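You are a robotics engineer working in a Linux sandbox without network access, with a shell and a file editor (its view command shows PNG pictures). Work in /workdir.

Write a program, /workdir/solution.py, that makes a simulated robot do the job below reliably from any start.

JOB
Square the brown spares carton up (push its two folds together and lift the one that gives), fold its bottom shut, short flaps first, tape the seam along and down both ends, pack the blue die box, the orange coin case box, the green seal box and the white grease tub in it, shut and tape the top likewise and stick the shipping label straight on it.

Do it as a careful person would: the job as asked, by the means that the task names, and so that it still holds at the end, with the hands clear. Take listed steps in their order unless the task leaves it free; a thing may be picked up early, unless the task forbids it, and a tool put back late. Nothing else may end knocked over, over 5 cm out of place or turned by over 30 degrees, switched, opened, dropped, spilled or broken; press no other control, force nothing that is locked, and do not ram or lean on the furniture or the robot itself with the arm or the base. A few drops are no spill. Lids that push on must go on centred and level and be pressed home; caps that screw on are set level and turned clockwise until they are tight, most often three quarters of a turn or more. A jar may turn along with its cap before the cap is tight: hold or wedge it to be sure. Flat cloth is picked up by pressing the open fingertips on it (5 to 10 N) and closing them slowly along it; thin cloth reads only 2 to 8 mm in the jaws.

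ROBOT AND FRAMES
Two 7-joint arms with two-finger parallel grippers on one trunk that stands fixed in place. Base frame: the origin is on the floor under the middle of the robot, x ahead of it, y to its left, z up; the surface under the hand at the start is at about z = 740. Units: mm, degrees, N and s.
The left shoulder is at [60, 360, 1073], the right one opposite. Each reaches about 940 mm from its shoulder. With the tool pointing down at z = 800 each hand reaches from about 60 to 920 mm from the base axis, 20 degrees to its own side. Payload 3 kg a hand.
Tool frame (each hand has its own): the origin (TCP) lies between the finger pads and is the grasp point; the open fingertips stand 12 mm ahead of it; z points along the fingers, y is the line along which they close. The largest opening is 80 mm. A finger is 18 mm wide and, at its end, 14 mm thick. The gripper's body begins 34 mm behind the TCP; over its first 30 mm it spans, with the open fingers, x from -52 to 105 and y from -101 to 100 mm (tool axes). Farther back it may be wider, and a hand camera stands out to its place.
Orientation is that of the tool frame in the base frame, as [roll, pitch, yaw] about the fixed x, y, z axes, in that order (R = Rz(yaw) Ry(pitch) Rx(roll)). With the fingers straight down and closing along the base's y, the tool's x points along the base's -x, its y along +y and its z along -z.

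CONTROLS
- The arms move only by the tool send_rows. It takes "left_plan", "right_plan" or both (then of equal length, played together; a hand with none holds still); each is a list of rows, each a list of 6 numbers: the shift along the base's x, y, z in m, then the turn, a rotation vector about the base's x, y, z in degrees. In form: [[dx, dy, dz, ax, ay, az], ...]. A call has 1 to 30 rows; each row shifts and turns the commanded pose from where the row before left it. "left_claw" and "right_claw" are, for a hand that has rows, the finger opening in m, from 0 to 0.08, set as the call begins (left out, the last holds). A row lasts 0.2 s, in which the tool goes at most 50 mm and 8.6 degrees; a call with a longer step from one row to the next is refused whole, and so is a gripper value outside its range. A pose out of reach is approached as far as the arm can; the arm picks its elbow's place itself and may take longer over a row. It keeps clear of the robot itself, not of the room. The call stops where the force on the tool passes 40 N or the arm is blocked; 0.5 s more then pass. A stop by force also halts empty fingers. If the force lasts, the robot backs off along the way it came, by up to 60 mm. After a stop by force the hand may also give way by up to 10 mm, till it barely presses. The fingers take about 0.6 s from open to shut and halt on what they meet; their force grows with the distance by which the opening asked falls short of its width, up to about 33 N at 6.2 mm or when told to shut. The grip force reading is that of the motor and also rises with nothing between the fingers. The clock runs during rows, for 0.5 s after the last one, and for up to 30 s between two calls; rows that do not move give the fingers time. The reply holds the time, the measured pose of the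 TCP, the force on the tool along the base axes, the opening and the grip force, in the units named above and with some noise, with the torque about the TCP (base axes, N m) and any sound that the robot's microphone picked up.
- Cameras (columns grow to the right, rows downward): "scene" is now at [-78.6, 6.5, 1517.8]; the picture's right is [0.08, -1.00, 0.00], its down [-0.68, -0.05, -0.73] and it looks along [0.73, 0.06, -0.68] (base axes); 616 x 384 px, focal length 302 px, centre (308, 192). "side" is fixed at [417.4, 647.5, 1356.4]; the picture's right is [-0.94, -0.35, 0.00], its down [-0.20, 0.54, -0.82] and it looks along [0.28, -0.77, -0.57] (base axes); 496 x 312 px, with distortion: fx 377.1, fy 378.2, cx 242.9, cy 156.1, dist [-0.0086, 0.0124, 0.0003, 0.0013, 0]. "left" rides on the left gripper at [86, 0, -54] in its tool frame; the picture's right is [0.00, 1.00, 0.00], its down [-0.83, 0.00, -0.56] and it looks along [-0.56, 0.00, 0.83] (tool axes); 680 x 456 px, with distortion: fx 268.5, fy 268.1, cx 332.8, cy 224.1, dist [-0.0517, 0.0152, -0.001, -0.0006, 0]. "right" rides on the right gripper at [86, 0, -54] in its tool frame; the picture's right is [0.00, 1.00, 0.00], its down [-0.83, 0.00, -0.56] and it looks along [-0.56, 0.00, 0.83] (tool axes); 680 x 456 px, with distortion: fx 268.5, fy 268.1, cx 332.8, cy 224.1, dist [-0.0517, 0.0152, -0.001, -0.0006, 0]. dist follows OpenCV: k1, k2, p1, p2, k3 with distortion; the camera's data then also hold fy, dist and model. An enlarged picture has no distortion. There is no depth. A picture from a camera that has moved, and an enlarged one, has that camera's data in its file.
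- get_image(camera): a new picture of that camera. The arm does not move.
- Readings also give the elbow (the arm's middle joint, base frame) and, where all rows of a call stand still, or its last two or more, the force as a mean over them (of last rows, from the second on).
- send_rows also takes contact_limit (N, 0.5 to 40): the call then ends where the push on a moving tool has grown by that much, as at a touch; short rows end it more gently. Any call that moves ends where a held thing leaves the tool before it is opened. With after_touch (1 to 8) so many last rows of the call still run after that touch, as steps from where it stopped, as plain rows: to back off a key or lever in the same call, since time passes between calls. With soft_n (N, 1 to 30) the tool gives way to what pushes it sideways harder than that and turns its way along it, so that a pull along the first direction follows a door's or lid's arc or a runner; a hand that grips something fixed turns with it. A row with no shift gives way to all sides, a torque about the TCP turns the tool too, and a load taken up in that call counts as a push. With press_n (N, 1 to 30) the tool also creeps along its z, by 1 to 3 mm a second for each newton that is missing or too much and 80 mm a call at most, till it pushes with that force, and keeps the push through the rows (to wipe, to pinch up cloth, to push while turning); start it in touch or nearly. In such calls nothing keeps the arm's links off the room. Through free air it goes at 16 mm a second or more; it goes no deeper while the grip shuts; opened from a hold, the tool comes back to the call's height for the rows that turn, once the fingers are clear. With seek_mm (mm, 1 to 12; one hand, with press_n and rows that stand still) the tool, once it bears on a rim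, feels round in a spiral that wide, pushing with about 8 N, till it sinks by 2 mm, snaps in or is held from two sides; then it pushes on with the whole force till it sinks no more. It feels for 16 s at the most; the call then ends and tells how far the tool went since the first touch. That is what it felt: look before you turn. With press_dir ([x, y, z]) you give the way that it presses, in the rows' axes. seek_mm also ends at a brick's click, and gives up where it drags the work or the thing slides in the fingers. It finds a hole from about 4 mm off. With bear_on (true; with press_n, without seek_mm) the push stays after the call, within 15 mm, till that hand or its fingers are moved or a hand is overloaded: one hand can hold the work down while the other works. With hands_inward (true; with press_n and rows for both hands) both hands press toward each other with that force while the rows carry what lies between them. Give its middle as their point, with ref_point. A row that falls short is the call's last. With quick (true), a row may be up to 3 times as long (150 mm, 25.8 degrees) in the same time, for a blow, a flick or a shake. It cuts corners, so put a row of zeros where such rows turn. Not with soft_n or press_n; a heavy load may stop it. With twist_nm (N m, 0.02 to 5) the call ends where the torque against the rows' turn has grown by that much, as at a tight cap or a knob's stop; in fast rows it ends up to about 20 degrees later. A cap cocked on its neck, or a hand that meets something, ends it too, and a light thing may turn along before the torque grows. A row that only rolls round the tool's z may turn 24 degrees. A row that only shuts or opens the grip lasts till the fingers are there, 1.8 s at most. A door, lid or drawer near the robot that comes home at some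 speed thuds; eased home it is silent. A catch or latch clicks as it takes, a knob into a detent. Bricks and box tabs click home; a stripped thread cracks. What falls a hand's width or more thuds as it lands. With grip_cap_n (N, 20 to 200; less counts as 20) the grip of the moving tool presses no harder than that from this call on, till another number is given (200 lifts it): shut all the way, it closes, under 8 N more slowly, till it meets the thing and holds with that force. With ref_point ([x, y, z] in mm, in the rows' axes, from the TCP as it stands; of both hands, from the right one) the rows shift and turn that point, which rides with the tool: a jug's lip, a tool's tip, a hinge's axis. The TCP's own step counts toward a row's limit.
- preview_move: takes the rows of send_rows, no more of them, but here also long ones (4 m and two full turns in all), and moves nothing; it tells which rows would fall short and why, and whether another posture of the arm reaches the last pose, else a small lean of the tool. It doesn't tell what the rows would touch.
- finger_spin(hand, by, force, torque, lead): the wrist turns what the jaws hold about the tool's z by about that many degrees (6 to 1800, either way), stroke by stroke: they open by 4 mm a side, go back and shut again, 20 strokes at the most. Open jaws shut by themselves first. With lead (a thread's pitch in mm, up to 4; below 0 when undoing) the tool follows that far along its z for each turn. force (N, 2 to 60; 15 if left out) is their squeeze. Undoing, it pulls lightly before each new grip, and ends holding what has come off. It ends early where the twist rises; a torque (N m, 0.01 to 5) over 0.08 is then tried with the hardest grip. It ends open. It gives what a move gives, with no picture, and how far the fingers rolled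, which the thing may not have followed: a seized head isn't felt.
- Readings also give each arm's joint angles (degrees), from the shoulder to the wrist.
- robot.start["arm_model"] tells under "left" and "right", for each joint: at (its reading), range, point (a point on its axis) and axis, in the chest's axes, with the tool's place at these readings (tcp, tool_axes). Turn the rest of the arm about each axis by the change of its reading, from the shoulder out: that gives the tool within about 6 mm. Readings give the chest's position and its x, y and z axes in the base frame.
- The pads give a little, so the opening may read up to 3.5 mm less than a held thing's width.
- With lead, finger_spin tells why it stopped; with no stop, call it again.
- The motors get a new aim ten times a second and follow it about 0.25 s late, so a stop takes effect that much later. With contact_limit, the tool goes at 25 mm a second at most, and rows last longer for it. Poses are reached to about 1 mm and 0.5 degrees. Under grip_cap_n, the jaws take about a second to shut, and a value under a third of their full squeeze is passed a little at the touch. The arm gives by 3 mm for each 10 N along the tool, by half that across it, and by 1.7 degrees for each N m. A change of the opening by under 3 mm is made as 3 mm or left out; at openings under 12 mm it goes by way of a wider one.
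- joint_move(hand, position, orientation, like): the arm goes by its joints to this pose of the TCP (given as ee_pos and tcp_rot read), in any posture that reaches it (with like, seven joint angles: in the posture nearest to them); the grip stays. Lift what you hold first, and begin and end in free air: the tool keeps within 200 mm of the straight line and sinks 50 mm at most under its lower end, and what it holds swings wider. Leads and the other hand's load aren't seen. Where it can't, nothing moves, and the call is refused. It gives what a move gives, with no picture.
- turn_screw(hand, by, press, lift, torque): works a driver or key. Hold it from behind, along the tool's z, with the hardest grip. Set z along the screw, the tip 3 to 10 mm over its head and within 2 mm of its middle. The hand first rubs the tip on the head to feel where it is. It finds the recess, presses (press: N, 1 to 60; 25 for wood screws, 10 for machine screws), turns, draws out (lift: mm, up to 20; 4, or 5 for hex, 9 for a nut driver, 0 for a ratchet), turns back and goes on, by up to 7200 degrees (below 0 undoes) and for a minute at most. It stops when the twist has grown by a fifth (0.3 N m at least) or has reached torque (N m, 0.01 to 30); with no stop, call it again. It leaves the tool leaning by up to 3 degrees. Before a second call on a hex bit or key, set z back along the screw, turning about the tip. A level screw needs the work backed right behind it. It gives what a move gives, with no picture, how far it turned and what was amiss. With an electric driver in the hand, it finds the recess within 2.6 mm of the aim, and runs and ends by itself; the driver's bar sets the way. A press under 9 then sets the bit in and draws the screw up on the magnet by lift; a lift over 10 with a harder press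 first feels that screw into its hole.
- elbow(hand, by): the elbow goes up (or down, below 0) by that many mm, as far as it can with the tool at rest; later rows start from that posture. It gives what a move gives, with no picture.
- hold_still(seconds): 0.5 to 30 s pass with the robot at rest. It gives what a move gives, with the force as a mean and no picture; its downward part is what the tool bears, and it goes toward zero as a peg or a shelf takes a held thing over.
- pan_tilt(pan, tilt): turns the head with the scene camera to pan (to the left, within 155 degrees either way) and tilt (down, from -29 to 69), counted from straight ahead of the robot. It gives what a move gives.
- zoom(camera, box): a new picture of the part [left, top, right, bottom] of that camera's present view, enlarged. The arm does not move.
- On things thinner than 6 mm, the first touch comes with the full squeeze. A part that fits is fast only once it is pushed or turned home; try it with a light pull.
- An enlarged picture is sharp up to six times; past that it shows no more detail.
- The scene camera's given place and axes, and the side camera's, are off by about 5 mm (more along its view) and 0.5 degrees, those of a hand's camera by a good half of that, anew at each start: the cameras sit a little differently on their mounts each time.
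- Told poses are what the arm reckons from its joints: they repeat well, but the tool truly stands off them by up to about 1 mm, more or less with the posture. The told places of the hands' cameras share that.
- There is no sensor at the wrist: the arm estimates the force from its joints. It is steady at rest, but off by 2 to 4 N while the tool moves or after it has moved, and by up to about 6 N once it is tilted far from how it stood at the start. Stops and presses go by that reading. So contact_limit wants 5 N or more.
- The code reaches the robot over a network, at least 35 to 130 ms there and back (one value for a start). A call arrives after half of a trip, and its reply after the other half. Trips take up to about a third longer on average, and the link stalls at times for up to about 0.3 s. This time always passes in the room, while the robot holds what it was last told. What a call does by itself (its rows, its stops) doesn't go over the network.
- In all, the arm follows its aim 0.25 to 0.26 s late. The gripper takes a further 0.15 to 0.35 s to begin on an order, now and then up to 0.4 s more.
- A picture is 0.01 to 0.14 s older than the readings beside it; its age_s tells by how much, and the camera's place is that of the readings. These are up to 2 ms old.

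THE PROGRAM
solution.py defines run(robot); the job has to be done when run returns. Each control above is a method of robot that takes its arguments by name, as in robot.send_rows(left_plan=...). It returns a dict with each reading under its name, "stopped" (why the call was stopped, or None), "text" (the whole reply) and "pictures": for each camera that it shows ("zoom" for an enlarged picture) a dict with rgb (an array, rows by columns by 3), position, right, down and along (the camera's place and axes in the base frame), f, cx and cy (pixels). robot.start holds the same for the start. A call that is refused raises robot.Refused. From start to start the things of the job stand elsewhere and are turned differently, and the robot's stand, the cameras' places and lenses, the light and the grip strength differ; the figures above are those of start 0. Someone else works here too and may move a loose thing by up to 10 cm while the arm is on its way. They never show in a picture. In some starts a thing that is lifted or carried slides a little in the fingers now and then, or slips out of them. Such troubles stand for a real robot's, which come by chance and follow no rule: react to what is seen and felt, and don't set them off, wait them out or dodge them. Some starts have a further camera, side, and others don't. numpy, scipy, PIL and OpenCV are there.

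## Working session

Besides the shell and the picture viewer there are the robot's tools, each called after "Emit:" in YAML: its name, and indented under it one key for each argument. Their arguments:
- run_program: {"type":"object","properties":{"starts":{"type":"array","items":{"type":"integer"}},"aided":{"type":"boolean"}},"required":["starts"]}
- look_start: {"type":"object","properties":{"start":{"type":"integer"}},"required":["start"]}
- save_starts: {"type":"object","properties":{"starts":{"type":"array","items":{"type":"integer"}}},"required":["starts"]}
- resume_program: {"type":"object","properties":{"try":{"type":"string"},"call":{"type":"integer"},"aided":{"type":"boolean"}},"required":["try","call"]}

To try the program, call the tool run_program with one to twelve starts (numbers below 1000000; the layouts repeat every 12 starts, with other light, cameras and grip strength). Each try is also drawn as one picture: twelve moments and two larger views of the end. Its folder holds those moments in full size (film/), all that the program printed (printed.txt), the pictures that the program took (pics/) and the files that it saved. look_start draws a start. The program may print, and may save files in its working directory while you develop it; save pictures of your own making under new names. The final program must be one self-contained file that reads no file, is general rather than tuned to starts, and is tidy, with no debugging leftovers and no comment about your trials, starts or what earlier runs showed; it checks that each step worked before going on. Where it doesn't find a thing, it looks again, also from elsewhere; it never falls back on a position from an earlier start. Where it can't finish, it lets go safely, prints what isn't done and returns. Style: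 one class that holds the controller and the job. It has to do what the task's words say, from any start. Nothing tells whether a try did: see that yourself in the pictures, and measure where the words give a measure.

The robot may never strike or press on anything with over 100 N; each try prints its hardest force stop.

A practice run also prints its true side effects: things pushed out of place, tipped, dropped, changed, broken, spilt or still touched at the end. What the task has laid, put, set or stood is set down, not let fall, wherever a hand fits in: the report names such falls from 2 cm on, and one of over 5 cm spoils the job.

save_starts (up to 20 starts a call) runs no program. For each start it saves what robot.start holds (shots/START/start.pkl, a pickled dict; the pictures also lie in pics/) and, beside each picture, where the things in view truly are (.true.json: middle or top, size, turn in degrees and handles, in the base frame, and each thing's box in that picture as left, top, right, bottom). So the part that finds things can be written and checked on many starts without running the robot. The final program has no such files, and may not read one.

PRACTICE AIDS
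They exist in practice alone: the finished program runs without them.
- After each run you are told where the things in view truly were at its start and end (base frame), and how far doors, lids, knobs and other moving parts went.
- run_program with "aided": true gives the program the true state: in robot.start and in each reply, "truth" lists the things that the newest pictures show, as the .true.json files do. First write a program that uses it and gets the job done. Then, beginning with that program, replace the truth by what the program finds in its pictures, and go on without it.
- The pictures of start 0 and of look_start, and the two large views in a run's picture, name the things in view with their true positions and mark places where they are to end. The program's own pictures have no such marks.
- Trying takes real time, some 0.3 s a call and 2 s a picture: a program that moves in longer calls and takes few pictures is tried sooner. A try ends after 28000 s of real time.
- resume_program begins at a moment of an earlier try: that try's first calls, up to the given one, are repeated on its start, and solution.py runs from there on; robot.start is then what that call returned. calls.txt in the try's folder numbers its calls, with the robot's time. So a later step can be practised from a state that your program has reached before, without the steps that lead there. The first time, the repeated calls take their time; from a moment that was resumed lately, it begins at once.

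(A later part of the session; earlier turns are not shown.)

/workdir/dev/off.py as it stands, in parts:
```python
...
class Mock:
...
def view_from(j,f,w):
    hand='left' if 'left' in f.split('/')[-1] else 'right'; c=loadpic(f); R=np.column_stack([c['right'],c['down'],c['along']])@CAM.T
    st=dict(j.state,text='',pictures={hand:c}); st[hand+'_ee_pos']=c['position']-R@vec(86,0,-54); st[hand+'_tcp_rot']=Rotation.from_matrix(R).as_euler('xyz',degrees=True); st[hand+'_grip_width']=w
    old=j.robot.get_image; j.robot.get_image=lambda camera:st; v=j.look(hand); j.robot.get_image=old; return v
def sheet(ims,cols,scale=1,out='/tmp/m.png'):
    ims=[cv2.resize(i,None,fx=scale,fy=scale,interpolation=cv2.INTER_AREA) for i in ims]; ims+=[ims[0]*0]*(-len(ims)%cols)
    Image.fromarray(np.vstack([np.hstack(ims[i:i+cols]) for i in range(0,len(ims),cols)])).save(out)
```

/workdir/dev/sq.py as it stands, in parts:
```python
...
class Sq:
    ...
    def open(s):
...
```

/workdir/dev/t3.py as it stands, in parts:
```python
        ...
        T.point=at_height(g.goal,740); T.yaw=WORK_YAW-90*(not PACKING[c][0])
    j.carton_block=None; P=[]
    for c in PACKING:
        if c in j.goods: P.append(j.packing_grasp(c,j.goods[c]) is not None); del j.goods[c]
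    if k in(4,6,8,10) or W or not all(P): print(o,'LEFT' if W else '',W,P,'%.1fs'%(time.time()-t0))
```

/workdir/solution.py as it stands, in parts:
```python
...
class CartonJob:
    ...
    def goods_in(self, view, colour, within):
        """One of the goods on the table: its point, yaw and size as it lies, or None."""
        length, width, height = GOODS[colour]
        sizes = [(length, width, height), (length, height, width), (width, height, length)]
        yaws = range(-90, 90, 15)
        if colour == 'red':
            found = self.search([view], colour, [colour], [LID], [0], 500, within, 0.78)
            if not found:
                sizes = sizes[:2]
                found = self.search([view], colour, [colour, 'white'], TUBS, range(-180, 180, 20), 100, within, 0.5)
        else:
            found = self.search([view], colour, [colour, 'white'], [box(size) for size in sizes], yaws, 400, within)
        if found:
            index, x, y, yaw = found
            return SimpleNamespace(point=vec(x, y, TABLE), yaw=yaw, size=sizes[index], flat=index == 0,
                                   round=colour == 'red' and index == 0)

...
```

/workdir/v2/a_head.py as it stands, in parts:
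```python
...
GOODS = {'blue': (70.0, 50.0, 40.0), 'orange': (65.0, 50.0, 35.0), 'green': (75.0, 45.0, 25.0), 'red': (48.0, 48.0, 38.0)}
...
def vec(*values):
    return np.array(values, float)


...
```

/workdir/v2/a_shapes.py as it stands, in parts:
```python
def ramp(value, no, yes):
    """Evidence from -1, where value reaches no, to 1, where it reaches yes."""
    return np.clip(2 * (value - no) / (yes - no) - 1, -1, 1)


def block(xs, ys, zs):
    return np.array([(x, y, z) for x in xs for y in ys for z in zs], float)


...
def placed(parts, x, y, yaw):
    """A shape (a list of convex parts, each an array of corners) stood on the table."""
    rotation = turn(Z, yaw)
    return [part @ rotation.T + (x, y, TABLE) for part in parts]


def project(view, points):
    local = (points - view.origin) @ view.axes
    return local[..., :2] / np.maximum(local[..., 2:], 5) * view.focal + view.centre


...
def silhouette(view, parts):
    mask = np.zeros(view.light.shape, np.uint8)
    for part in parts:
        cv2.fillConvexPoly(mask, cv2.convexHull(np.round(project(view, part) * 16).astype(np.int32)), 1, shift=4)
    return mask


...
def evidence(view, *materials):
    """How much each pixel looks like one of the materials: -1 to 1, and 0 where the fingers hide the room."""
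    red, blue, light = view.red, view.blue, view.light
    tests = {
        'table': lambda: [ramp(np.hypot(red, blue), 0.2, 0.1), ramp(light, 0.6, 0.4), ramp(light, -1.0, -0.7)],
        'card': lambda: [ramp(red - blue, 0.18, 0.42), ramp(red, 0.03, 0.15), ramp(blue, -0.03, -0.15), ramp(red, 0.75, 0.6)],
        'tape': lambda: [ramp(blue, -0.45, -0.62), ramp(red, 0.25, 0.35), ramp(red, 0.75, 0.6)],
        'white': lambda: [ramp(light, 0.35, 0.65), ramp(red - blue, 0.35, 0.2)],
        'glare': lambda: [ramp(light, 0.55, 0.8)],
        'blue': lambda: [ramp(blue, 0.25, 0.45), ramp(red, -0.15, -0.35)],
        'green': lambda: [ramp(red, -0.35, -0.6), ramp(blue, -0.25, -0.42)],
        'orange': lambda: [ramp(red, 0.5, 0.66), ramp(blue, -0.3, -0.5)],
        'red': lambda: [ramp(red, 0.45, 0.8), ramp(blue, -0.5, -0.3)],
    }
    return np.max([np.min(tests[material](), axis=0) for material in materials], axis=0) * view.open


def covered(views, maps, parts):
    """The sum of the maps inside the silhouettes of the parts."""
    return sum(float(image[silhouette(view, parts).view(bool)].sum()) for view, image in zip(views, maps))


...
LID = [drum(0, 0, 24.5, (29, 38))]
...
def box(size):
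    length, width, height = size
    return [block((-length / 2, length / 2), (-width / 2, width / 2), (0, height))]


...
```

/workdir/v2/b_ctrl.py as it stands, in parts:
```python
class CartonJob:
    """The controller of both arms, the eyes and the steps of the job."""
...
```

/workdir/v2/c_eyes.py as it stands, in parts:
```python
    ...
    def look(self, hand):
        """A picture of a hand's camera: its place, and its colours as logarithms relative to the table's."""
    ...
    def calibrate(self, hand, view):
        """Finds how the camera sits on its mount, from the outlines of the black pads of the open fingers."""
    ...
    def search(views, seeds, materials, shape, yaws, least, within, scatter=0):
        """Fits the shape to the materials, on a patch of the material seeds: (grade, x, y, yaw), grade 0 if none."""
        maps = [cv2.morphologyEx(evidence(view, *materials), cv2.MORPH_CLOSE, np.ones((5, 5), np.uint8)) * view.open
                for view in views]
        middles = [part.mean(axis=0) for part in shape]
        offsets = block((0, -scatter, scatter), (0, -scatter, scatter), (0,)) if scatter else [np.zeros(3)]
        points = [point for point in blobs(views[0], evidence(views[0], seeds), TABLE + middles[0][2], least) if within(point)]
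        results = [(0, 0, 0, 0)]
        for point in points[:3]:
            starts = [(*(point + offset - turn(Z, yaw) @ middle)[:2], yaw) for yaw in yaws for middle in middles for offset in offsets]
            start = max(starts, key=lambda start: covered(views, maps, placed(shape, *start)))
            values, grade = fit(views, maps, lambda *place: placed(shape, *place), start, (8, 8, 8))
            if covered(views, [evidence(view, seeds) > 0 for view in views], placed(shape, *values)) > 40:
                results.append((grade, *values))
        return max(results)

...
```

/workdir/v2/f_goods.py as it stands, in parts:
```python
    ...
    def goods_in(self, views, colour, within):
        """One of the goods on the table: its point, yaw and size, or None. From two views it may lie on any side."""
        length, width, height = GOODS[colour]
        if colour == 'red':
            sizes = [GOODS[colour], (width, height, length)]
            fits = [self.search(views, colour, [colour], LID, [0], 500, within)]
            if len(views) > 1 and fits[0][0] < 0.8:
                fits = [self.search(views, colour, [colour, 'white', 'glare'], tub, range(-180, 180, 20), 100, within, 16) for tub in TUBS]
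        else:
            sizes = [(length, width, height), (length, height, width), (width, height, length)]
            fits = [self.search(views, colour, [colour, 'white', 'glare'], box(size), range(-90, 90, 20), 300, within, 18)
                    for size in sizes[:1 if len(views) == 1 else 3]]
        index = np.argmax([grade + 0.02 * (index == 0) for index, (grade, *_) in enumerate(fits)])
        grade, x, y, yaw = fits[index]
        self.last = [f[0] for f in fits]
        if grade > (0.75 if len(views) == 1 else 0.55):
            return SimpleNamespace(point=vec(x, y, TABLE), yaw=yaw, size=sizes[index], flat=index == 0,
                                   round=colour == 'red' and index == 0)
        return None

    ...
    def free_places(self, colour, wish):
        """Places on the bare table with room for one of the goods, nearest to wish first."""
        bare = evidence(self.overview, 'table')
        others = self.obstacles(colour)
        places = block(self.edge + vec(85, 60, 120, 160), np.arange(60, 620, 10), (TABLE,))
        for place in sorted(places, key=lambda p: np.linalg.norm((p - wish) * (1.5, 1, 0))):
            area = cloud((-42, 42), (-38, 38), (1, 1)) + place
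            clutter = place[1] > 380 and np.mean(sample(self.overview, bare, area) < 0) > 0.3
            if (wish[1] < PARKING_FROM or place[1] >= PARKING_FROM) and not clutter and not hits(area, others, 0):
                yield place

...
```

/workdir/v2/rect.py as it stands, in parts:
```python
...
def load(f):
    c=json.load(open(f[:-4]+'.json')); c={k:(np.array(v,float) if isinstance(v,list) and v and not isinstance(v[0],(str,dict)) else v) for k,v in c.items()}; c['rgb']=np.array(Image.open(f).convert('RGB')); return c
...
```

```bash
cd /workdir; cat > dev/t6.py <<'E'
exec(open('/workdir/dev/off.py').read())
r=Mock(0); j=CartonJob(r); P='/workdir/runs/052_start0/pics/'
st=pickle.load(open('/workdir/runs/052_start0/cp2.pkl','rb')); j.mount=st['mount']; j.table_tone=st['table_tone']; j.edge=st['edge']
ims=[]
def add(v,m,c):
    e=evidence(v,m,'white','glare'); x,y=project(v,c).astype(int); x=np.clip(x,110,570); y=np.clip(y,90,366); sl=np.s_[y-90:y+90,x-110:x+110]
    ims.append(np.clip(v.rgb[sl],0,255).astype(np.uint8)); ims.append(np.dstack([(e+1)*127,(evidence(v,m)+1)*127,(e+1)*0]).astype(np.uint8)[sl])
for f,m,c in (('091_left','orange',(637,321,760)),('066_left','green',(636,560,760))): add(view_from(j,P+f+'.png',80),m,vec(*c))
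N={'blue':'blue die box','orange':'orange coin case box','green':'green seal box','red':'white grease tub'}
for k,c in ((1,'blue'),(5,'orange'),(6,'orange'),(11,'orange'),(9,'blue'),(10,'blue'),(5,'red')):
    r=Mock(k); j=CartonJob(r); j.calibrate('left',j.look('left')); add(j.look('left'),c,vec(*r.T[N[c]]['centre']))
sheet(ims,6,1.15)
E
python3 dev/t6.py
```

```text
(no output)
```

View /tmp/m.png

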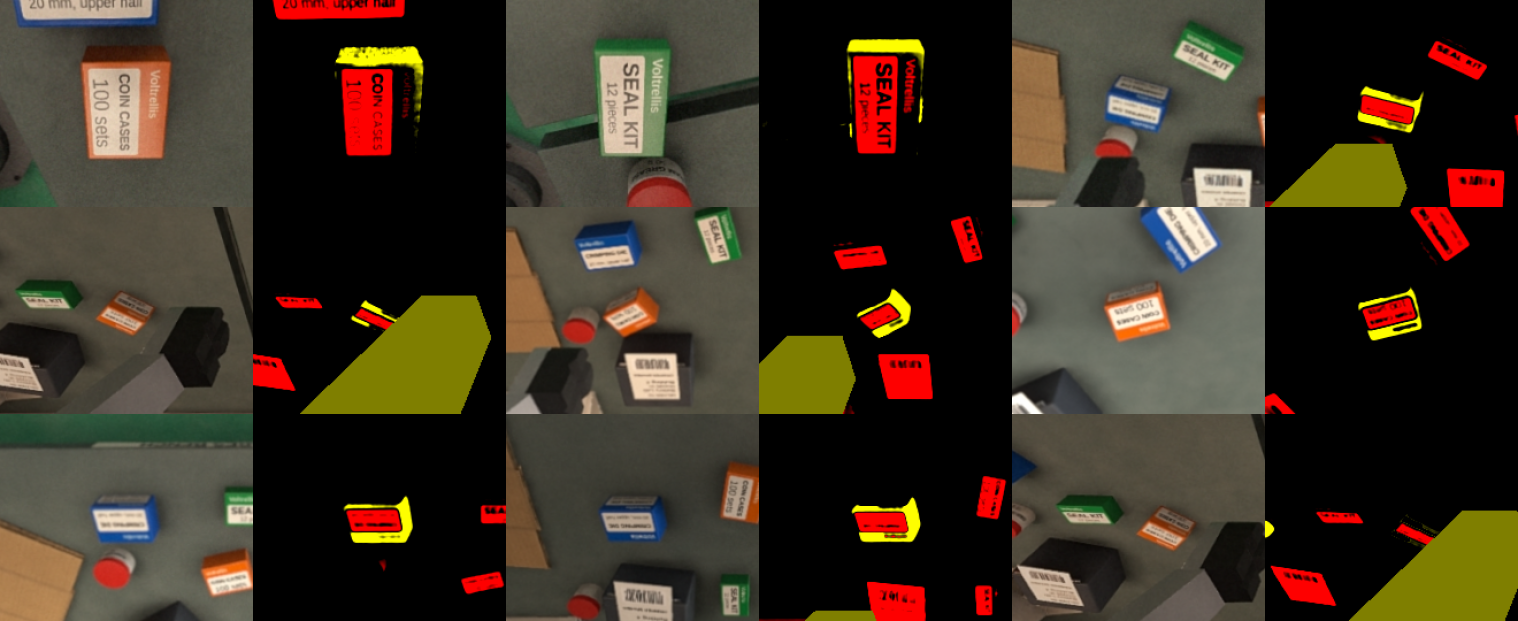

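```bash
cd /workdir; cat > dev/t7.py <<'E'
exec(open('/workdir/dev/off.py').read())
np.set_printoptions(precision=2)
r=Mock(0); j=CartonJob(r); P='/workdir/runs/052_start0/pics/'
st=pickle.load(open('/workdir/runs/052_start0/cp2.pkl','rb')); j.mount=st['mount']; j.table_tone=st['table_tone']; j.edge=st['edge']
im=np.full((700,700,3),255,np.uint8); cv2.line(im,(350,0),(350,700),(0,0,0)); cv2.line(im,(0,350),(700,350),(0,0,0))
for a in np.arange(-1.5,1.6,.25): cv2.circle(im,(int(350+a*230),350),3,(0,0,0),-1); cv2.circle(im,(350,int(350+a*230)),3,(0,0,0),-1)
def add(v,parts,col):
    m=cv2.erode(silhouette(v,parts),np.ones((3,3),np.uint8))>0; m&=v.open
    rr,bb=v.red[m],v.blue[m]; k=np.random.permutation(len(rr))[:500]
    for a,b in zip(rr[k],bb[k]): im[int(np.clip(350-b*230,0,699)),int(np.clip(350+a*230,0,699))]=col
C={'blue':(0,0,255),'orange':(255,120,0),'green':(0,160,0),'red':(200,0,120)}
v=view_from(j,P+'091_left.png',80); [add(v,placed(box(GOODS['orange']),637,321,-104),(0,200,200)) for _ in range(4)]
v=view_from(j,P+'066_left.png',80); [add(v,placed(box(GOODS['green']),636,560,-104),(0,200,200)) for _ in range(4)]
N={'blue':'blue die box','orange':'orange coin case box','green':'green seal box','red':'white grease tub'}
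for k in range(12):
    r=Mock(k); j=CartonJob(r); j.calibrate('left',j.look('left')); v=j.look('left')
    for c in N: t=r.T[N[c]]; add(v,placed(LID if c=='red' else box(GOODS[c]),*t['centre'][:2],t['yaw']),C[c])
    t=r.T.get('brown spares carton')
    if t: add(v,placed(box((200,230,8)),*t['centre'][:2],t['yaw']),(0,0,0))
Image.fromarray(cv2.erode(im,np.ones((2,2),np.uint8))).save('/tmp/m.png')
E
python3 dev/t7.py
```

```text
(no output)
```

View /tmp/m.png

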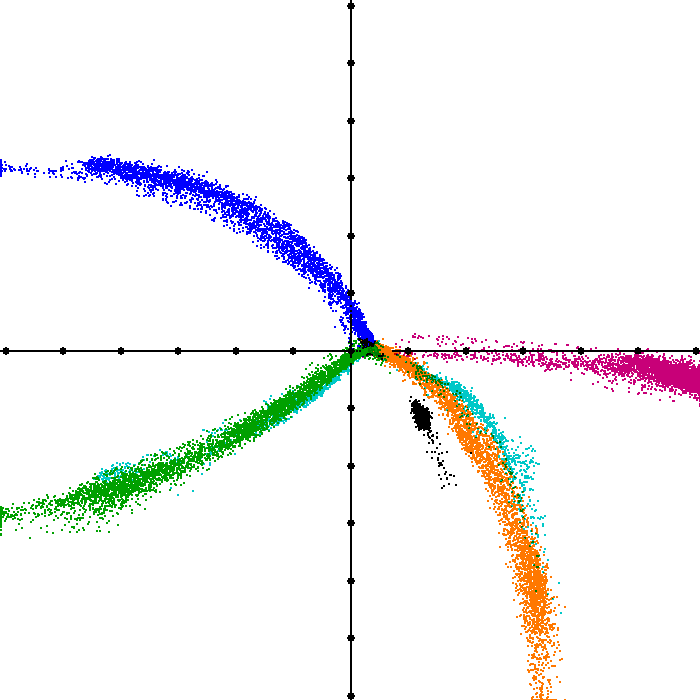

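```bash
cd /workdir; python3 - <<'E'
s=open('/workdir/v2/a_shapes.py').read()
a=s.index("        'glare': lambda"); b=s.index("        'red': lambda")
s=s[:a]+'''        'blue': lambda: [ramp(blue, 0.14, 0.3), ramp(red, 0.02, -0.1)],
        'green': lambda: [ramp(red, -0.1, -0.24), ramp(blue - 0.42 * np.maximum(red, -1.2), 0.02, -0.06)],
        'orange': lambda: [ramp(red + 0.25 * np.maximum(blue, -1), 0.29, 0.37), ramp(blue + 0.22 * red, 0, -0.06)],
'''+s[b:]
s=s.replace('''def covered(''','''def filled(image, convex):
    """The evidence with print and creases closed over; if convex, each patch is filled to its hull."""
    image = cv2.morphologyEx(image, cv2.MORPH_CLOSE, np.ones((5, 5), np.uint8))
    if convex:
        hulls = np.zeros(image.shape, np.uint8)
        for outline in cv2.findContours((image > 0).astype(np.uint8), cv2.RETR_EXTERNAL, cv2.CHAIN_APPROX_SIMPLE)[0]:
            cv2.fillConvexPoly(hulls, cv2.convexHull(outline), 1)
        image[cv2.erode(hulls, np.ones((3, 3), np.uint8)) > 0] = 1
    return image


def covered(''')
open('/workdir/v2/a_shapes.py','w').write(s)
s=open('/workdir/v2/c_eyes.py').read()
s=s.replace('''        maps = [cv2.morphologyEx(evidence(view, *materials), cv2.MORPH_CLOSE, np.ones((5, 5), np.uint8)) * view.open
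                for view in views]
''','''        maps = [filled(np.maximum(filled(evidence(view, seeds), seeds in GOODS), evidence(view, *materials)), False) * view.open
                for view in views]
''')
open('/workdir/v2/c_eyes.py','w').write(s)
s=open('/workdir/v2/f_goods.py').read()
s=s.replace(", 'white', 'glare']",", 'white']").replace("if grade > (0.75 if len(views) == 1 else 0.55)","if grade > (0.72 if len(views) == 1 else 0.55)")
open('/workdir/v2/f_goods.py','w').write(s)
E
python3 dev/t5.py
```

```text
008_left orange (array([623.1,  31.4, 740. ]), np.float64(-41.16453202551391)) [np.float32(0.98889875)] 0.1s
091_left orange (array([635.6, 320.2, 740. ]), np.float64(-104.01172563186697)) [np.float32(0.9880899)] 0.1s
091_left blue (array([635.7, 400.8, 740. ]), np.float64(-13.95108838466048)) [np.float32(0.99929285)] 0.1s
008_left blue (array([617.2, 130.9, 740. ]), np.float64(-72.84638611756884)) [np.float32(0.9857526)] 0.0s
066_left green None [np.float32(0.46818548)] 0.1s
029_left red (array([635.4, 480.5, 740. ]), np.float64(3.2686517002390945)) [np.float32(0.9524826)] 0.0s
161_right [0.91, 840.13, -537.2, 4.29] 0.1s
163_right [0.87, 840.61, -535.45, 5.3] 0.1s
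165_right [0.89, 840.83, -535.31, 5.31] 0.1s
187_right [0.85, 840.19, -534.95, 5.39] 0.1s
189_right [0.86, 835.99, -537.2, 4.37] 0.2s
0 b 0.91 [3.  1.2] 3 | o 0.98 [ 0.  -0.1] -1 | g 0.98 [0.8 1.6] 0 | r 0.93 [-1.5  0.8] 0 True
1 b 0.94 [ 2.2 -2.2] 4 | o 0.97 [-1.5 -0.5] -1 | g 0.99 [-2.2 -0.7] 1 | r 0.00  True
2 b 0.99 [-2.8 -1.5] -1 | o 0.98 [-1.3 -1.8] -1 | g 1.00 [-1.2 -5.4] -1 | r 0.95 [-2.  -3.1] -0 True
3 b 0.99 [ 2.7 -0.5] 1 | o 0.94 [2.8 1.1] 1 | g 1.00 [ 1.9 -0.3] 1 | r 0.97 [ 3.1 -1.4] -0 False
4 b 0.98 [-4.9 -0. ] 1 | o 0.92 [-1.9  0.4] 3 | g 1.00 [-3.8 -0.1] -0 | r 0.92 [-6.8 -3.7] 0 True
5 b 0.97 [ 2.5 -4.6] 1 | o 0.68  | g 0.94 [ 2.1 -3.6] -1 | r 0.14  True
6 b 0.99 [-0.1 -0.8] -0 | o 0.93 [ 5.9 -0.3] 5 | g 0.99 [ 0.1 -0.1] 1 | r 0.97 [ 1.6 -3.2] 0 True
7 b 0.99 [-0.8  0.1] 0 | o 0.95 [-0.8 -0. ] -1 | g 0.98 [-1.4  3.5] 0 | r 0.95 [0.1 1.3] -0 True
8 b 0.97 [-0.7 -2.8] -0 | o 0.98 [-2.4 -0.6] 1 | g 0.99 [-2.1 -1.2] -1 | r 0.94 [-0.2 -2.7] 0 True
9 b 0.93 [ 2.8 -0.2] 4 | o 0.93 [-0.9  0.9] 4 | g 1.00 [-0.8 -0.5] 0 | r 0.93 [-0.4 -0.4] 0 True
10 b 0.91 [2.9 2.4] 2 | o 0.99 [-0.8  1.5] -1 | g 0.97 [-1.4  3.2] 4 | r 0.00  True
11 b 1.00 [ 0.1 -1.3] 0 | o 0.90 [ 2.9 -0.7] 2 | g 1.00 [ 1.  -3.1] -0 | r 0.93 [ 0.4 -2.4] 0 True
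```

```bash
cd /workdir; cat >> dev/t7.py <<'E'
for k in range(12):
    r=Mock(k); j=CartonJob(r); v=j.look('left'); add(v,[block((250,500),(-200,500),(740,))],(255,0,0))
r=Mock(0); j=CartonJob(r); j.table_tone=st['table_tone']; v=view_from(j,P+'066_left.png',80);  [add(v,[block((400,540),(400,700),(740,))],(120,60,0)) for _ in range(3)]
Image.fromarray(np.hstack([cv2.erode(im,np.ones((2,2),np.uint8))[200:656],np.clip(v.rgb,0,255).astype(np.uint8)])).save('/tmp/m.png')
E
python3 dev/t7.py
```

```text
(no output)
```

View /tmp/m.png

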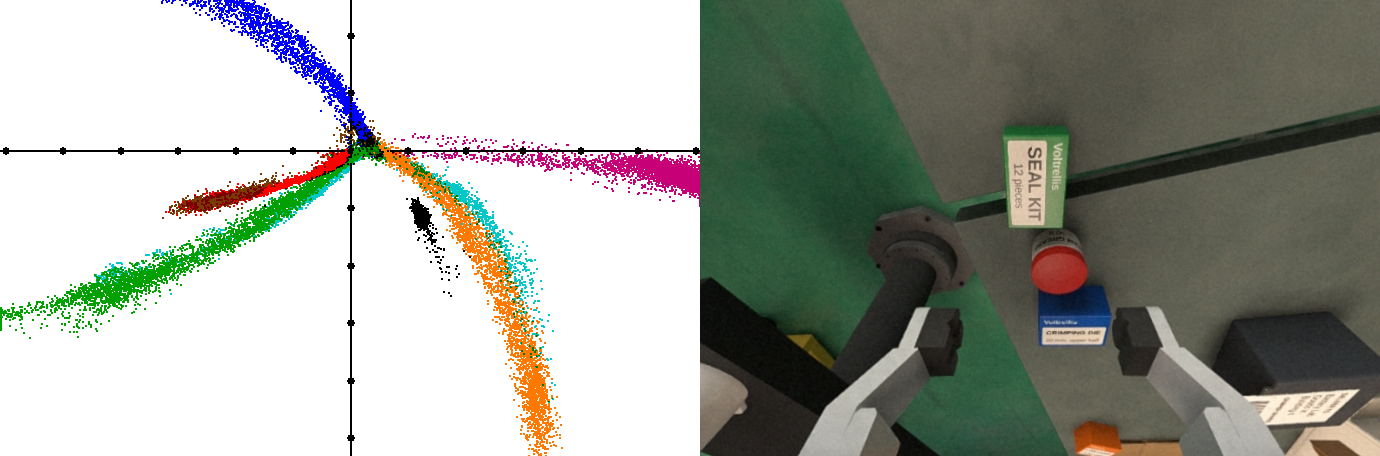

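```bash
cd /workdir; sed -i 's/ramp(blue - 0.42 \* np.maximum(red, -1.2), 0.02, -0.06)/ramp(blue - 0.4 * np.maximum(red, -1.2), -0.03, -0.09)/' v2/a_shapes.py; sed -i 's/area) < 0) > 0.3/area) < 0) > 0.1/; s/self.edge + vec(85, 60, 120, 160)/self.edge + vec(85, 60, 120, 150, 175)/' v2/f_goods.py; python3 dev/t5.py | cut -c1-130 | sed -n '5p;12,14p'; sed -i 's/if k in(4,6,8,10) or W or not all(P): print(o,/print(k,j.edge,[t for t in G],/; s/    j.carton_block=None; P=\[\]/    j.carton_block=None; P=[]; G=[(c[0],*t.point[:2].astype(int).tolist()) for c,t in j.goods.items()]/' dev/t3.py; python3 dev/t3.py; v2/go 0 1
```

```text
066_left green (array([634.5, 559.7, 740. ]), np.float64(-103.8345963217314)) [np.float32(0.7930254)] 0.1s
0 b 0.91 [3.  1.2] 3 | o 0.98 [ 0.  -0.1] -1 | g 0.98 [0.7 1.6] -0 | r 0.93 [-1.5  0.8] 0 True
1 b 0.94 [ 2.2 -2.2] 4 | o 0.97 [-1.5 -0.5] -1 | g 0.99 [-1.9 -0.7] 1 | r 0.00  True
2 b 0.99 [-2.8 -1.5] -1 | o 0.98 [-1.3 -1.8] -1 | g 0.99 [-1.1 -6.4] -2 | r 0.95 [-2.  -3.1] -0 True
Traceback (most recent call last):
  File "/workdir/dev/t3.py", line 6, in <module>
    f=j.search([j.look('right')],'card',['card'],[FLAT],range(-150,-29,10),20000,j.on_table,.6); j.mid=vec(f[1],f[2],740); j.yaw=f[3]; j.carton_block=75,(376,252,12)
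  File "<string>", line 485, in search
AttributeError: 'list' object has no attribute 'mean'
```

```bash
cd /workdir; sed -i "s/\['card'\],\[FLAT\],range(-150,-29,10),20000,j.on_table,.6)/['card'],FLAT,range(-150,-29,10),20000,j.on_table)/" dev/t3.py; python3 dev/t3.py
```

```text
0 551.0 [('b', 636, 400), ('o', 636, 320), ('g', 636, 590), ('r', 636, 480)]  [] [True, True, True, True] 0.5s
1 584.0 [('b', 669, 400), ('o', 669, 320), ('g', 669, 560), ('r', 669, 480)]  [] [True, True, True, True] 0.6s
2 545.0 [('b', 630, 490), ('o', 630, 320), ('g', 720, 560), ('r', 630, 560)]  [] [True, True, False, True] 0.5s
3 541.0 [('b', 691, 390), ('o', 626, 320), ('g', 626, 560), ('r', 691, 490)]  [] [True, True, False, True] 0.6s
4 535.0 [('b', 685, 390), ('o', 620, 320), ('g', 620, 560), ('r', 685, 490)]  [] [True, True, False, True] 2.8s
5 542.0 [('b', 627, 430), ('o', 627, 320), ('g', 627, 560), ('r', 692, 490)]  [] [True, True, False, True] 0.6s
6 542.0 [('b', 627, 390), ('o', 627, 320), ('g', 627, 560), ('r', 692, 490)]  [] [True, True, False, True] 0.9s
7 546.0 [('b', 721, 320), ('o', 631, 320), ('g', 631, 560), ('r', 666, 400)]  [] [True, True, True, True] 0.6s
8 546.0 [('b', 696, 390), ('o', 631, 320), ('g', 631, 560), ('r', 696, 490)]  [] [True, True, False, True] 0.6s
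9 543.0 [('b', 693, 390), ('o', 628, 320), ('g', 628, 560), ('r', 693, 490)]  [] [True, True, False, True] 0.5s
10 546.0 [('b', 631, 440), ('o', 631, 320), ('g', 631, 560), ('r', 696, 500)]  [] [True, True, False, True] 3.8s
11 543.0 [('b', 628, 390), ('o', 628, 320), ('g', 628, 560), ('r', 628, 490)]  [] [True, True, True, True] 0.5s
```

```bash
cd /workdir; sed -i 's/area) < 0) > 0.1/area) < 0) > 0.3/' v2/f_goods.py; python3 dev/t3.py; v2/go 0 1
```

```text
0 551.0 [('b', 636, 400), ('o', 636, 320), ('g', 636, 560), ('r', 636, 480)]  [] [True, True, True, True] 0.5s
1 584.0 [('b', 669, 400), ('o', 669, 320), ('g', 669, 560), ('r', 669, 480)]  [] [True, True, True, True] 0.6s
2 545.0 [('b', 605, 400), ('o', 630, 320), ('g', 630, 560), ('r', 630, 480)]  [] [True, True, True, True] 0.5s
3 541.0 [('b', 601, 400), ('o', 626, 320), ('g', 626, 560), ('r', 626, 480)]  [] [True, True, True, True] 0.5s
4 535.0 [('b', 595, 400), ('o', 620, 320), ('g', 620, 560), ('r', 620, 480)]  [] [True, True, True, True] 2.9s
5 542.0 [('b', 602, 400), ('o', 627, 320), ('g', 627, 560), ('r', 662, 480)]  [] [True, True, True, True] 0.5s
6 542.0 [('b', 627, 400), ('o', 627, 320), ('g', 627, 560), ('r', 627, 480)]  [] [True, True, True, True] 0.8s
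7 546.0 [('b', 631, 400), ('o', 631, 320), ('g', 631, 560), ('r', 631, 480)]  [] [True, True, True, True] 0.6s
8 546.0 [('b', 606, 400), ('o', 631, 320), ('g', 631, 560), ('r', 631, 480)]  [] [True, True, True, True] 0.6s
9 543.0 [('b', 603, 400), ('o', 628, 320), ('g', 628, 560), ('r', 628, 480)]  [] [True, True, True, True] 0.5s
10 546.0 [('b', 631, 400), ('o', 631, 320), ('g', 631, 560), ('r', 631, 480)]  [] [True, True, True, True] 2.6s
11 543.0 [('b', 628, 400), ('o', 628, 320), ('g', 628, 560), ('r', 628, 480)]  [] [True, True, True, True] 0.3s
```

Emit:
run_program:
  starts: [4,6,8,10]
  aided: true

```text
start 4: the program ran to its end; ended at 159 s after 94 calls; force stops 0; side effects: none; picture: runs/053_start4/film.png
truly, at the start (base frame, mm): brown spares carton middle [740.0, -195.0, 742.0], turned -90.0 degrees; blue die box middle [602.0, -34.0, 760.0], turned -86.0 degrees; brown spares carton inside top [695.0, -195.0, 818.0], turned -90.0 degrees; orange coin case box middle [739.0, 206.0, 757.0], turned -27.0 degrees; green seal box middle [602.0, 131.0, 752.0], turned 76.0 degrees; white grease tub middle [848.0, -49.0, 759.0], turned -10.0 degrees; shipping label middle [845.0, 90.0, 815.0], turned -90.0 degrees; brown spares carton back bottom flap middle [651.0, -345.0, 751.0], turned to 0.0 degrees (shut 90.0, open 0.0); brown spares carton right bottom flap middle [655.0, -380.0, 744.0], turned to -0.0 degrees (shut 90.0, open 0.0); brown spares carton front bottom flap middle [651.0, -195.0, 742.0], turned to 0.0 degrees (shut 90.0, open 0.0); brown spares carton left bottom flap middle [655.0, -160.0, 748.0], turned to 0.0 degrees (shut 90.0, open 0.0); brown spares carton back wall middle [740.0, -345.0, 751.0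], turned to 178.0 degrees (shut 90.0, open 0.0); brown spares carton right wall middle [740.0, -380.0, 744.0], turned to 2.0 degrees (shut 90.0, open 0.0); brown spares carton left wall middle [740.0, -160.0, 748.0], turned to 2.0 degrees (shut 90.0, open 0.0); label feeder middle [871.0, 90.0, 777.0], turned -90.0 degrees; brown spares carton back top flap middle [829.0, -345.0, 751.0], turned to 0.0 degrees (shut 90.0, open 0.0)
truly, at the end (base frame, mm): brown spares carton middle [740.0, -195.0, 742.0], turned -90.0 degrees; blue die box middle [615.0, 400.0, 760.0], turned -14.0 degrees; brown spares carton inside top [695.0, -195.0, 818.0], turned -90.0 degrees; orange coin case box middle [633.0, 318.0, 757.0], turned -104.0 degrees; green seal box middle [634.0, 563.0, 752.0], turned 76.0 degrees; white grease tub middle [639.0, 480.0, 759.0], turned -116.0 degrees; shipping label middle [845.0, 90.0, 815.0], turned -90.0 degrees; brown spares carton back bottom flap middle [651.0, -345.0, 751.0], turned to 0.0 degrees (shut 90.0, open 0.0); brown spares carton right wall middle [740.0, -380.0, 744.0], turned to 2.0 degrees (shut 90.0, open 0.0); red tape gun middle [754.0, -606.0, 769.0], turned 10.0 degrees; brown spares carton back wall middle [740.0, -345.0, 751.0], turned to 178.0 degrees (shut 90.0, open 0.0)
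truly, parts that move: brown spares carton back bottom flap turns from 90 (shut) to 0 (open) degrees: 0 at the start, 0 to 0 on the way, 0 at the end; brown spares carton right bottom flap turns from 90 (shut) to 0 (open) degrees: -0 at the start, -0 to -0 on the way, -0 at the end; brown spares carton front bottom flap turns from 90 (shut) to 0 (open) degrees: 0 at the start, 0 to 0 on the way, 0 at the end; brown spares carton left bottom flap turns from 90 (shut) to 0 (open) degrees: 0 at the start, 0 to 0 on the way, 0 at the end; brown spares carton back wall turns from 90 (shut) to 0 (open) degrees: 178 at the start, 178 to 178 on the way, 178 at the end; brown spares carton right wall turns from 90 (shut) to 0 (open) degrees: 2 at the start, 2 to 2 on the way, 2 at the end; brown spares carton left wall turns from 90 (shut) to 0 (open) degrees: 2 at the start, 2 to 2 on the way, 2 at the end; brown spares carton back top flap turns from 90 (shut) to 0 (open) degrees: 0 at the start, 0 to 0 on the way, 0 at the end

start 6: the program ran to its end; ended at 160 s after 104 calls; force stops 0; side effects: none; picture: runs/053_start6/film.png
truly, at the start (base frame, mm): brown spares carton middle [740.0, -195.0, 742.0], turned -90.0 degrees; blue die box middle [631.0, 43.0, 760.0], turned 98.0 degrees; brown spares carton inside top [695.0, -195.0, 818.0], turned -90.0 degrees; orange coin case box middle [756.0, 55.0, 757.0], turned -59.0 degrees; green seal box middle [618.0, 190.0, 752.0], turned 16.0 degrees; white grease tub middle [783.0, -30.0, 759.0], turned 105.0 degrees; shipping label middle [845.0, 90.0, 815.0], turned -90.0 degrees; brown spares carton back bottom flap middle [651.0, -345.0, 751.0], turned to 0.0 degrees (shut 90.0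, open 0.0); brown spares carton front bottom flap middle [651.0, -195.0, 742.0], turned to 0.0 degrees (shut 90.0, open 0.0); brown spares carton left bottom flap middle [655.0, -160.0, 748.0], turned to 0.0 degrees (shut 90.0, open 0.0); brown spares carton right bottom flap middle [655.0, -380.0, 744.0], turned to -0.0 degrees (shut 90.0, open 0.0); brown spares carton back wall middle [740.0, -345.0, 751.0], turned to 178.0 degrees (shut 90.0, open 0.0); brown spares carton left wall middle [740.0, -160.0, 748.0], turned to 2.0 degrees (shut 90.0, open 0.0); brown spares carton right wall middle [740.0, -380.0, 744.0], turned to 2.0 degrees (shut 90.0, open 0.0)
truly, at the end (base frame, mm): brown spares carton middle [740.0, -195.0, 742.0], turned -90.0 degrees; blue die box middle [636.0, 400.0, 760.0], turned 166.0 degrees; brown spares carton inside top [695.0, -195.0, 818.0], turned -90.0 degrees; orange coin case box middle [637.0, 319.0, 757.0], turned -104.0 degrees; green seal box middle [635.0, 561.0, 752.0], turned 76.0 degrees; white grease tub middle [611.0, 479.0, 759.0], turned 1.0 degrees; shipping label middle [845.0, 90.0, 815.0], turned -90.0 degrees; brown spares carton right bottom flap middle [655.0, -380.0, 744.0], turned to -0.0 degrees (shut 90.0, open 0.0); brown spares carton back bottom flap middle [651.0, -345.0, 751.0], turned to 0.0 degrees (shut 90.0, open 0.0); brown spares carton right wall middle [740.0, -380.0, 744.0], turned to 2.0 degrees (shut 90.0, open 0.0); red tape gun middle [754.0, -606.0, 769.0], turned 10.0 degrees; brown spares carton back wall middle [740.0, -345.0, 751.0], turned to 178.0 degrees (shut 90.0, open 0.0)
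truly, parts that move: brown spares carton back bottom flap turns from 90 (shut) to 0 (open) degrees: 0 at the start, 0 to 0 on the way, 0 at the end; brown spares carton front bottom flap turns from 90 (shut) to 0 (open) degrees: 0 at the start, 0 to 0 on the way, 0 at the end; brown spares carton left bottom flap turns from 90 (shut) to 0 (open) degrees: 0 at the start, 0 to 0 on the way, 0 at the end; brown spares carton right bottom flap turns from 90 (shut) to 0 (open) degrees: -0 at the start, -0 to -0 on the way, -0 at the end; brown spares carton back wall turns from 90 (shut) to 0 (open) degrees: 178 at the start, 178 to 178 on the way, 178 at the end; brown spares carton left wall turns from 90 (shut) to 0 (open) degrees: 2 at the start, 2 to 2 on the way, 2 at the end; brown spares carton right wall turns from 90 (shut) to 0 (open) degrees: 2 at the start, 2 to 2 on the way, 2 at the end; brown spares carton back top flap turns from 90 (shut) to 0 (open) degrees: 0 at the start, 0 to 0 on the way, 0 at the end

start 8: the program ran to its end; ended at 141 s after 86 calls; force stops 0; side effects: none; picture: runs/053_start8/film.png
truly, at the start (base frame, mm): brown spares carton middle [696.0, -210.0, 742.0], turned -94.0 degrees; blue die box middle [684.0, -40.0, 760.0], turned -161.0 degrees; brown spares carton inside top [651.0, -207.0, 818.0], turned -94.0 degrees; orange coin case box middle [696.0, 220.0, 757.0], turned 128.0 degrees; green seal box middle [714.0, 88.0, 752.0], turned 151.0 degrees; white grease tub middle [877.0, -55.0, 759.0], turned -67.0 degrees; shipping label middle [838.0, 151.0, 815.0], turned -87.0 degrees; brown spares carton back bottom flap middle [597.0, -354.0, 751.0], turned to 0.0 degrees (shut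 90.0, open 0.0); brown spares carton right bottom flap middle [598.0, -389.0, 744.0], turned to -0.0 degrees (shut 90.0, open 0.0); brown spares carton back wall middle [685.0, -360.0, 751.0], turned to 178.0 degrees (shut 90.0, open 0.0); brown spares carton right wall middle [683.0, -395.0, 744.0], turned to 2.0 degrees (shut 90.0, open 0.0); brown spares carton front bottom flap middle [607.0, -204.0, 742.0], turned to 0.0 degrees (shut 90.0, open 0.0); brown spares carton left bottom flap middle [614.0, -169.0, 748.0], turned to 0.0 degrees (shut 90.0, open 0.0); brown spares carton back top flap middle [774.0, -366.0, 751.0], turned to 0.0 degrees (shut 90.0, open 0.0); brown spares carton left wall middle [698.0, -175.0, 748.0], turned to 2.0 degrees (shut 90.0, open 0.0); label feeder middle [864.0, 152.0, 777.0], turned -87.0 degrees
truly, at the end (base frame, mm): brown spares carton middle [696.0, -210.0, 742.0], turned -94.0 degrees; blue die box middle [611.0, 398.0, 760.0], turned 158.0 degrees; brown spares carton inside top [651.0, -207.0, 818.0], turned -94.0 degrees; orange coin case box middle [634.0, 319.0, 757.0], turned 76.0 degrees; green seal box middle [635.0, 562.0, 752.0], turned -109.0 degrees; white grease tub middle [635.0, 480.0, 759.0], turned -171.0 degrees; shipping label middle [838.0, 151.0, 815.0], turned -87.0 degrees; brown spares carton right bottom flap middle [598.0, -389.0, 744.0], turned to -0.0 degrees (shut 90.0, open 0.0); brown spares carton back bottom flap middle [597.0, -354.0, 751.0], turned to 0.0 degrees (shut 90.0, open 0.0); brown spares carton right wall middle [683.0, -395.0, 744.0], turned to 2.0 degrees (shut 90.0, open 0.0); brown spares carton back wall middle [685.0, -360.0, 751.0], turned to 178.0 degrees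 (shut 90.0, open 0.0); red tape gun middle [758.0, -565.0, 769.0], turned -4.0 degrees; brown spares carton back top flap middle [774.0, -366.0, 751.0], turned to 0.0 degrees (shut 90.0, open 0.0)
truly, parts that move: brown spares carton back bottom flap turns from 90 (shut) to 0 (open) degrees: 0 at the start, 0 to 0 on the way, 0 at the end; brown spares carton right bottom flap turns from 90 (shut) to 0 (open) degrees: -0 at the start, -0 to -0 on the way, -0 at the end; brown spares carton back wall turns from 90 (shut) to 0 (open) degrees: 178 at the start, 178 to 178 on the way, 178 at the end; brown spares carton right wall turns from 90 (shut) to 0 (open) degrees: 2 at the start, 2 to 2 on the way, 2 at the end; brown spares carton front bottom flap turns from 90 (shut) to 0 (open) degrees: 0 at the start, 0 to 0 on the way, 0 at the end; brown spares carton left bottom flap turns from 90 (shut) to 0 (open) degrees: 0 at the start, 0 to 0 on the way, 0 at the end; brown spares carton back top flap turns from 90 (shut) to 0 (open) degrees: 0 at the start, 0 to 0 on the way, 0 at the end; brown spares carton left wall turns from 90 (shut) to 0 (open) degrees: 2 at the start, 2 to 2 on the way, 2 at the end

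start 10: the program ran to its end; ended at 226 s after 285 calls; force stops 0; side effects: none; picture: runs/053_start10/film.png
truly, at the start (base frame, mm): brown spares carton middle [695.0, -227.0, 742.0], turned -97.0 degrees; blue die box middle [727.0, 30.0, 760.0], turned -90.0 degrees; brown spares carton inside top [650.0, -221.0, 818.0], turned -97.0 degrees; orange coin case box middle [689.0, 180.0, 757.0], turned -11.0 degrees; green seal box middle [884.0, 160.0, 752.0], turned -2.0 degrees; white grease tub middle [891.0, -87.0, 759.0], turned 101.0 degrees; shipping label middle [855.0, 35.0, 815.0], turned -98.0 degrees; brown spares carton back bottom flap middle [588.0, -365.0, 751.0], turned to 0.0 degrees (shut 90.0, open 0.0); brown spares carton back wall middle [676.0, -376.0, 751.0], turned to 178.0 degrees (shut 90.0, open 0.0); brown spares carton right wall middle [672.0, -411.0, 744.0], turned to 2.0 degrees (shut 90.0, open 0.0); brown spares carton front bottom flap middle [606.0, -216.0, 742.0], turned to 0.0 degrees (shut 90.0, open 0.0); brown spares carton back top flap middle [764.0, -386.0, 751.0], turned to 0.0 degrees (shut 90.0, open 0.0); brown spares carton left bottom flap middle [615.0, -181.0, 748.0], turned to 0.0 degrees (shut 90.0, open 0.0); brown spares carton left wall middle [699.0, -192.0, 748.0], turned to 2.0 degrees (shut 90.0, open 0.0); brown spares carton front top flap middle [783.0, -238.0, 742.0], turned to 0.0 degrees (shut 90.0, open 0.0); red tape gun middle [756.0, -594.0, 769.0], turned 17.0 degrees
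truly, at the end (base frame, mm): brown spares carton middle [695.0, -227.0, 742.0], turned -97.0 degrees; blue die box middle [634.0, 400.0, 760.0], turned -14.0 degrees; brown spares carton inside top [650.0, -221.0, 818.0], turned -97.0 degrees; orange coin case box middle [635.0, 320.0, 757.0], turned 76.0 degrees; green seal box middle [884.0, 160.0, 752.0], turned -2.0 degrees; white grease tub middle [891.0, -87.0, 759.0], turned 101.0 degrees; shipping label middle [855.0, 35.0, 815.0], turned -98.0 degrees; label feeder middle [880.0, 31.0, 777.0], turned -98.0 degrees; brown spares carton back wall middle [676.0, -376.0, 751.0], turned to 178.0 degrees (shut 90.0, open 0.0); brown spares carton back bottom flap middle [588.0, -365.0, 751.0], turned to 0.0 degrees (shut 90.0, open 0.0); brown spares carton right wall middle [672.0, -411.0, 744.0], turned to 2.0 degrees (shut 90.0, open 0.0); brown spares carton back top flap middle [764.0, -386.0, 751.0], turned to 0.0 degrees (shut 90.0, open 0.0); brown spares carton front bottom flap middle [606.0, -216.0, 742.0], turned to 0.0 degrees (shut 90.0, open 0.0); brown spares carton left wall middle [699.0, -192.0, 748.0], turned to 2.0 degrees (shut 90.0, open 0.0); red tape gun middle [756.0, -594.0, 769.0], turned 17.0 degrees; brown spares carton left bottom flap middle [615.0, -181.0, 748.0], turned to 0.0 degrees (shut 90.0, open 0.0)
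truly, parts that move: brown spares carton back bottom flap turns from 90 (shut) to 0 (open) degrees: 0 at the start, 0 to 0 on the way, 0 at the end; brown spares carton back wall turns from 90 (shut) to 0 (open) degrees: 178 at the start, 178 to 178 on the way, 178 at the end; brown spares carton right wall turns from 90 (shut) to 0 (open) degrees: 2 at the start, 2 to 2 on the way, 2 at the end; brown spares carton front bottom flap turns from 90 (shut) to 0 (open) degrees: 0 at the start, 0 to 0 on the way, 0 at the end; brown spares carton back top flap turns from 90 (shut) to 0 (open) degrees: 0 at the start, 0 to 0 on the way, 0 at the end; brown spares carton left bottom flap turns from 90 (shut) to 0 (open) degrees: 0 at the start, 0 to 0 on the way, 0 at the end; brown spares carton left wall turns from 90 (shut) to 0 (open) degrees: 2 at the start, 2 to 2 on the way, 2 at the end; brown spares carton front top flap turns from 90 (shut) to 0 (open) degrees: 0 at the start, 0 to 0 on the way, 0 at the end
```

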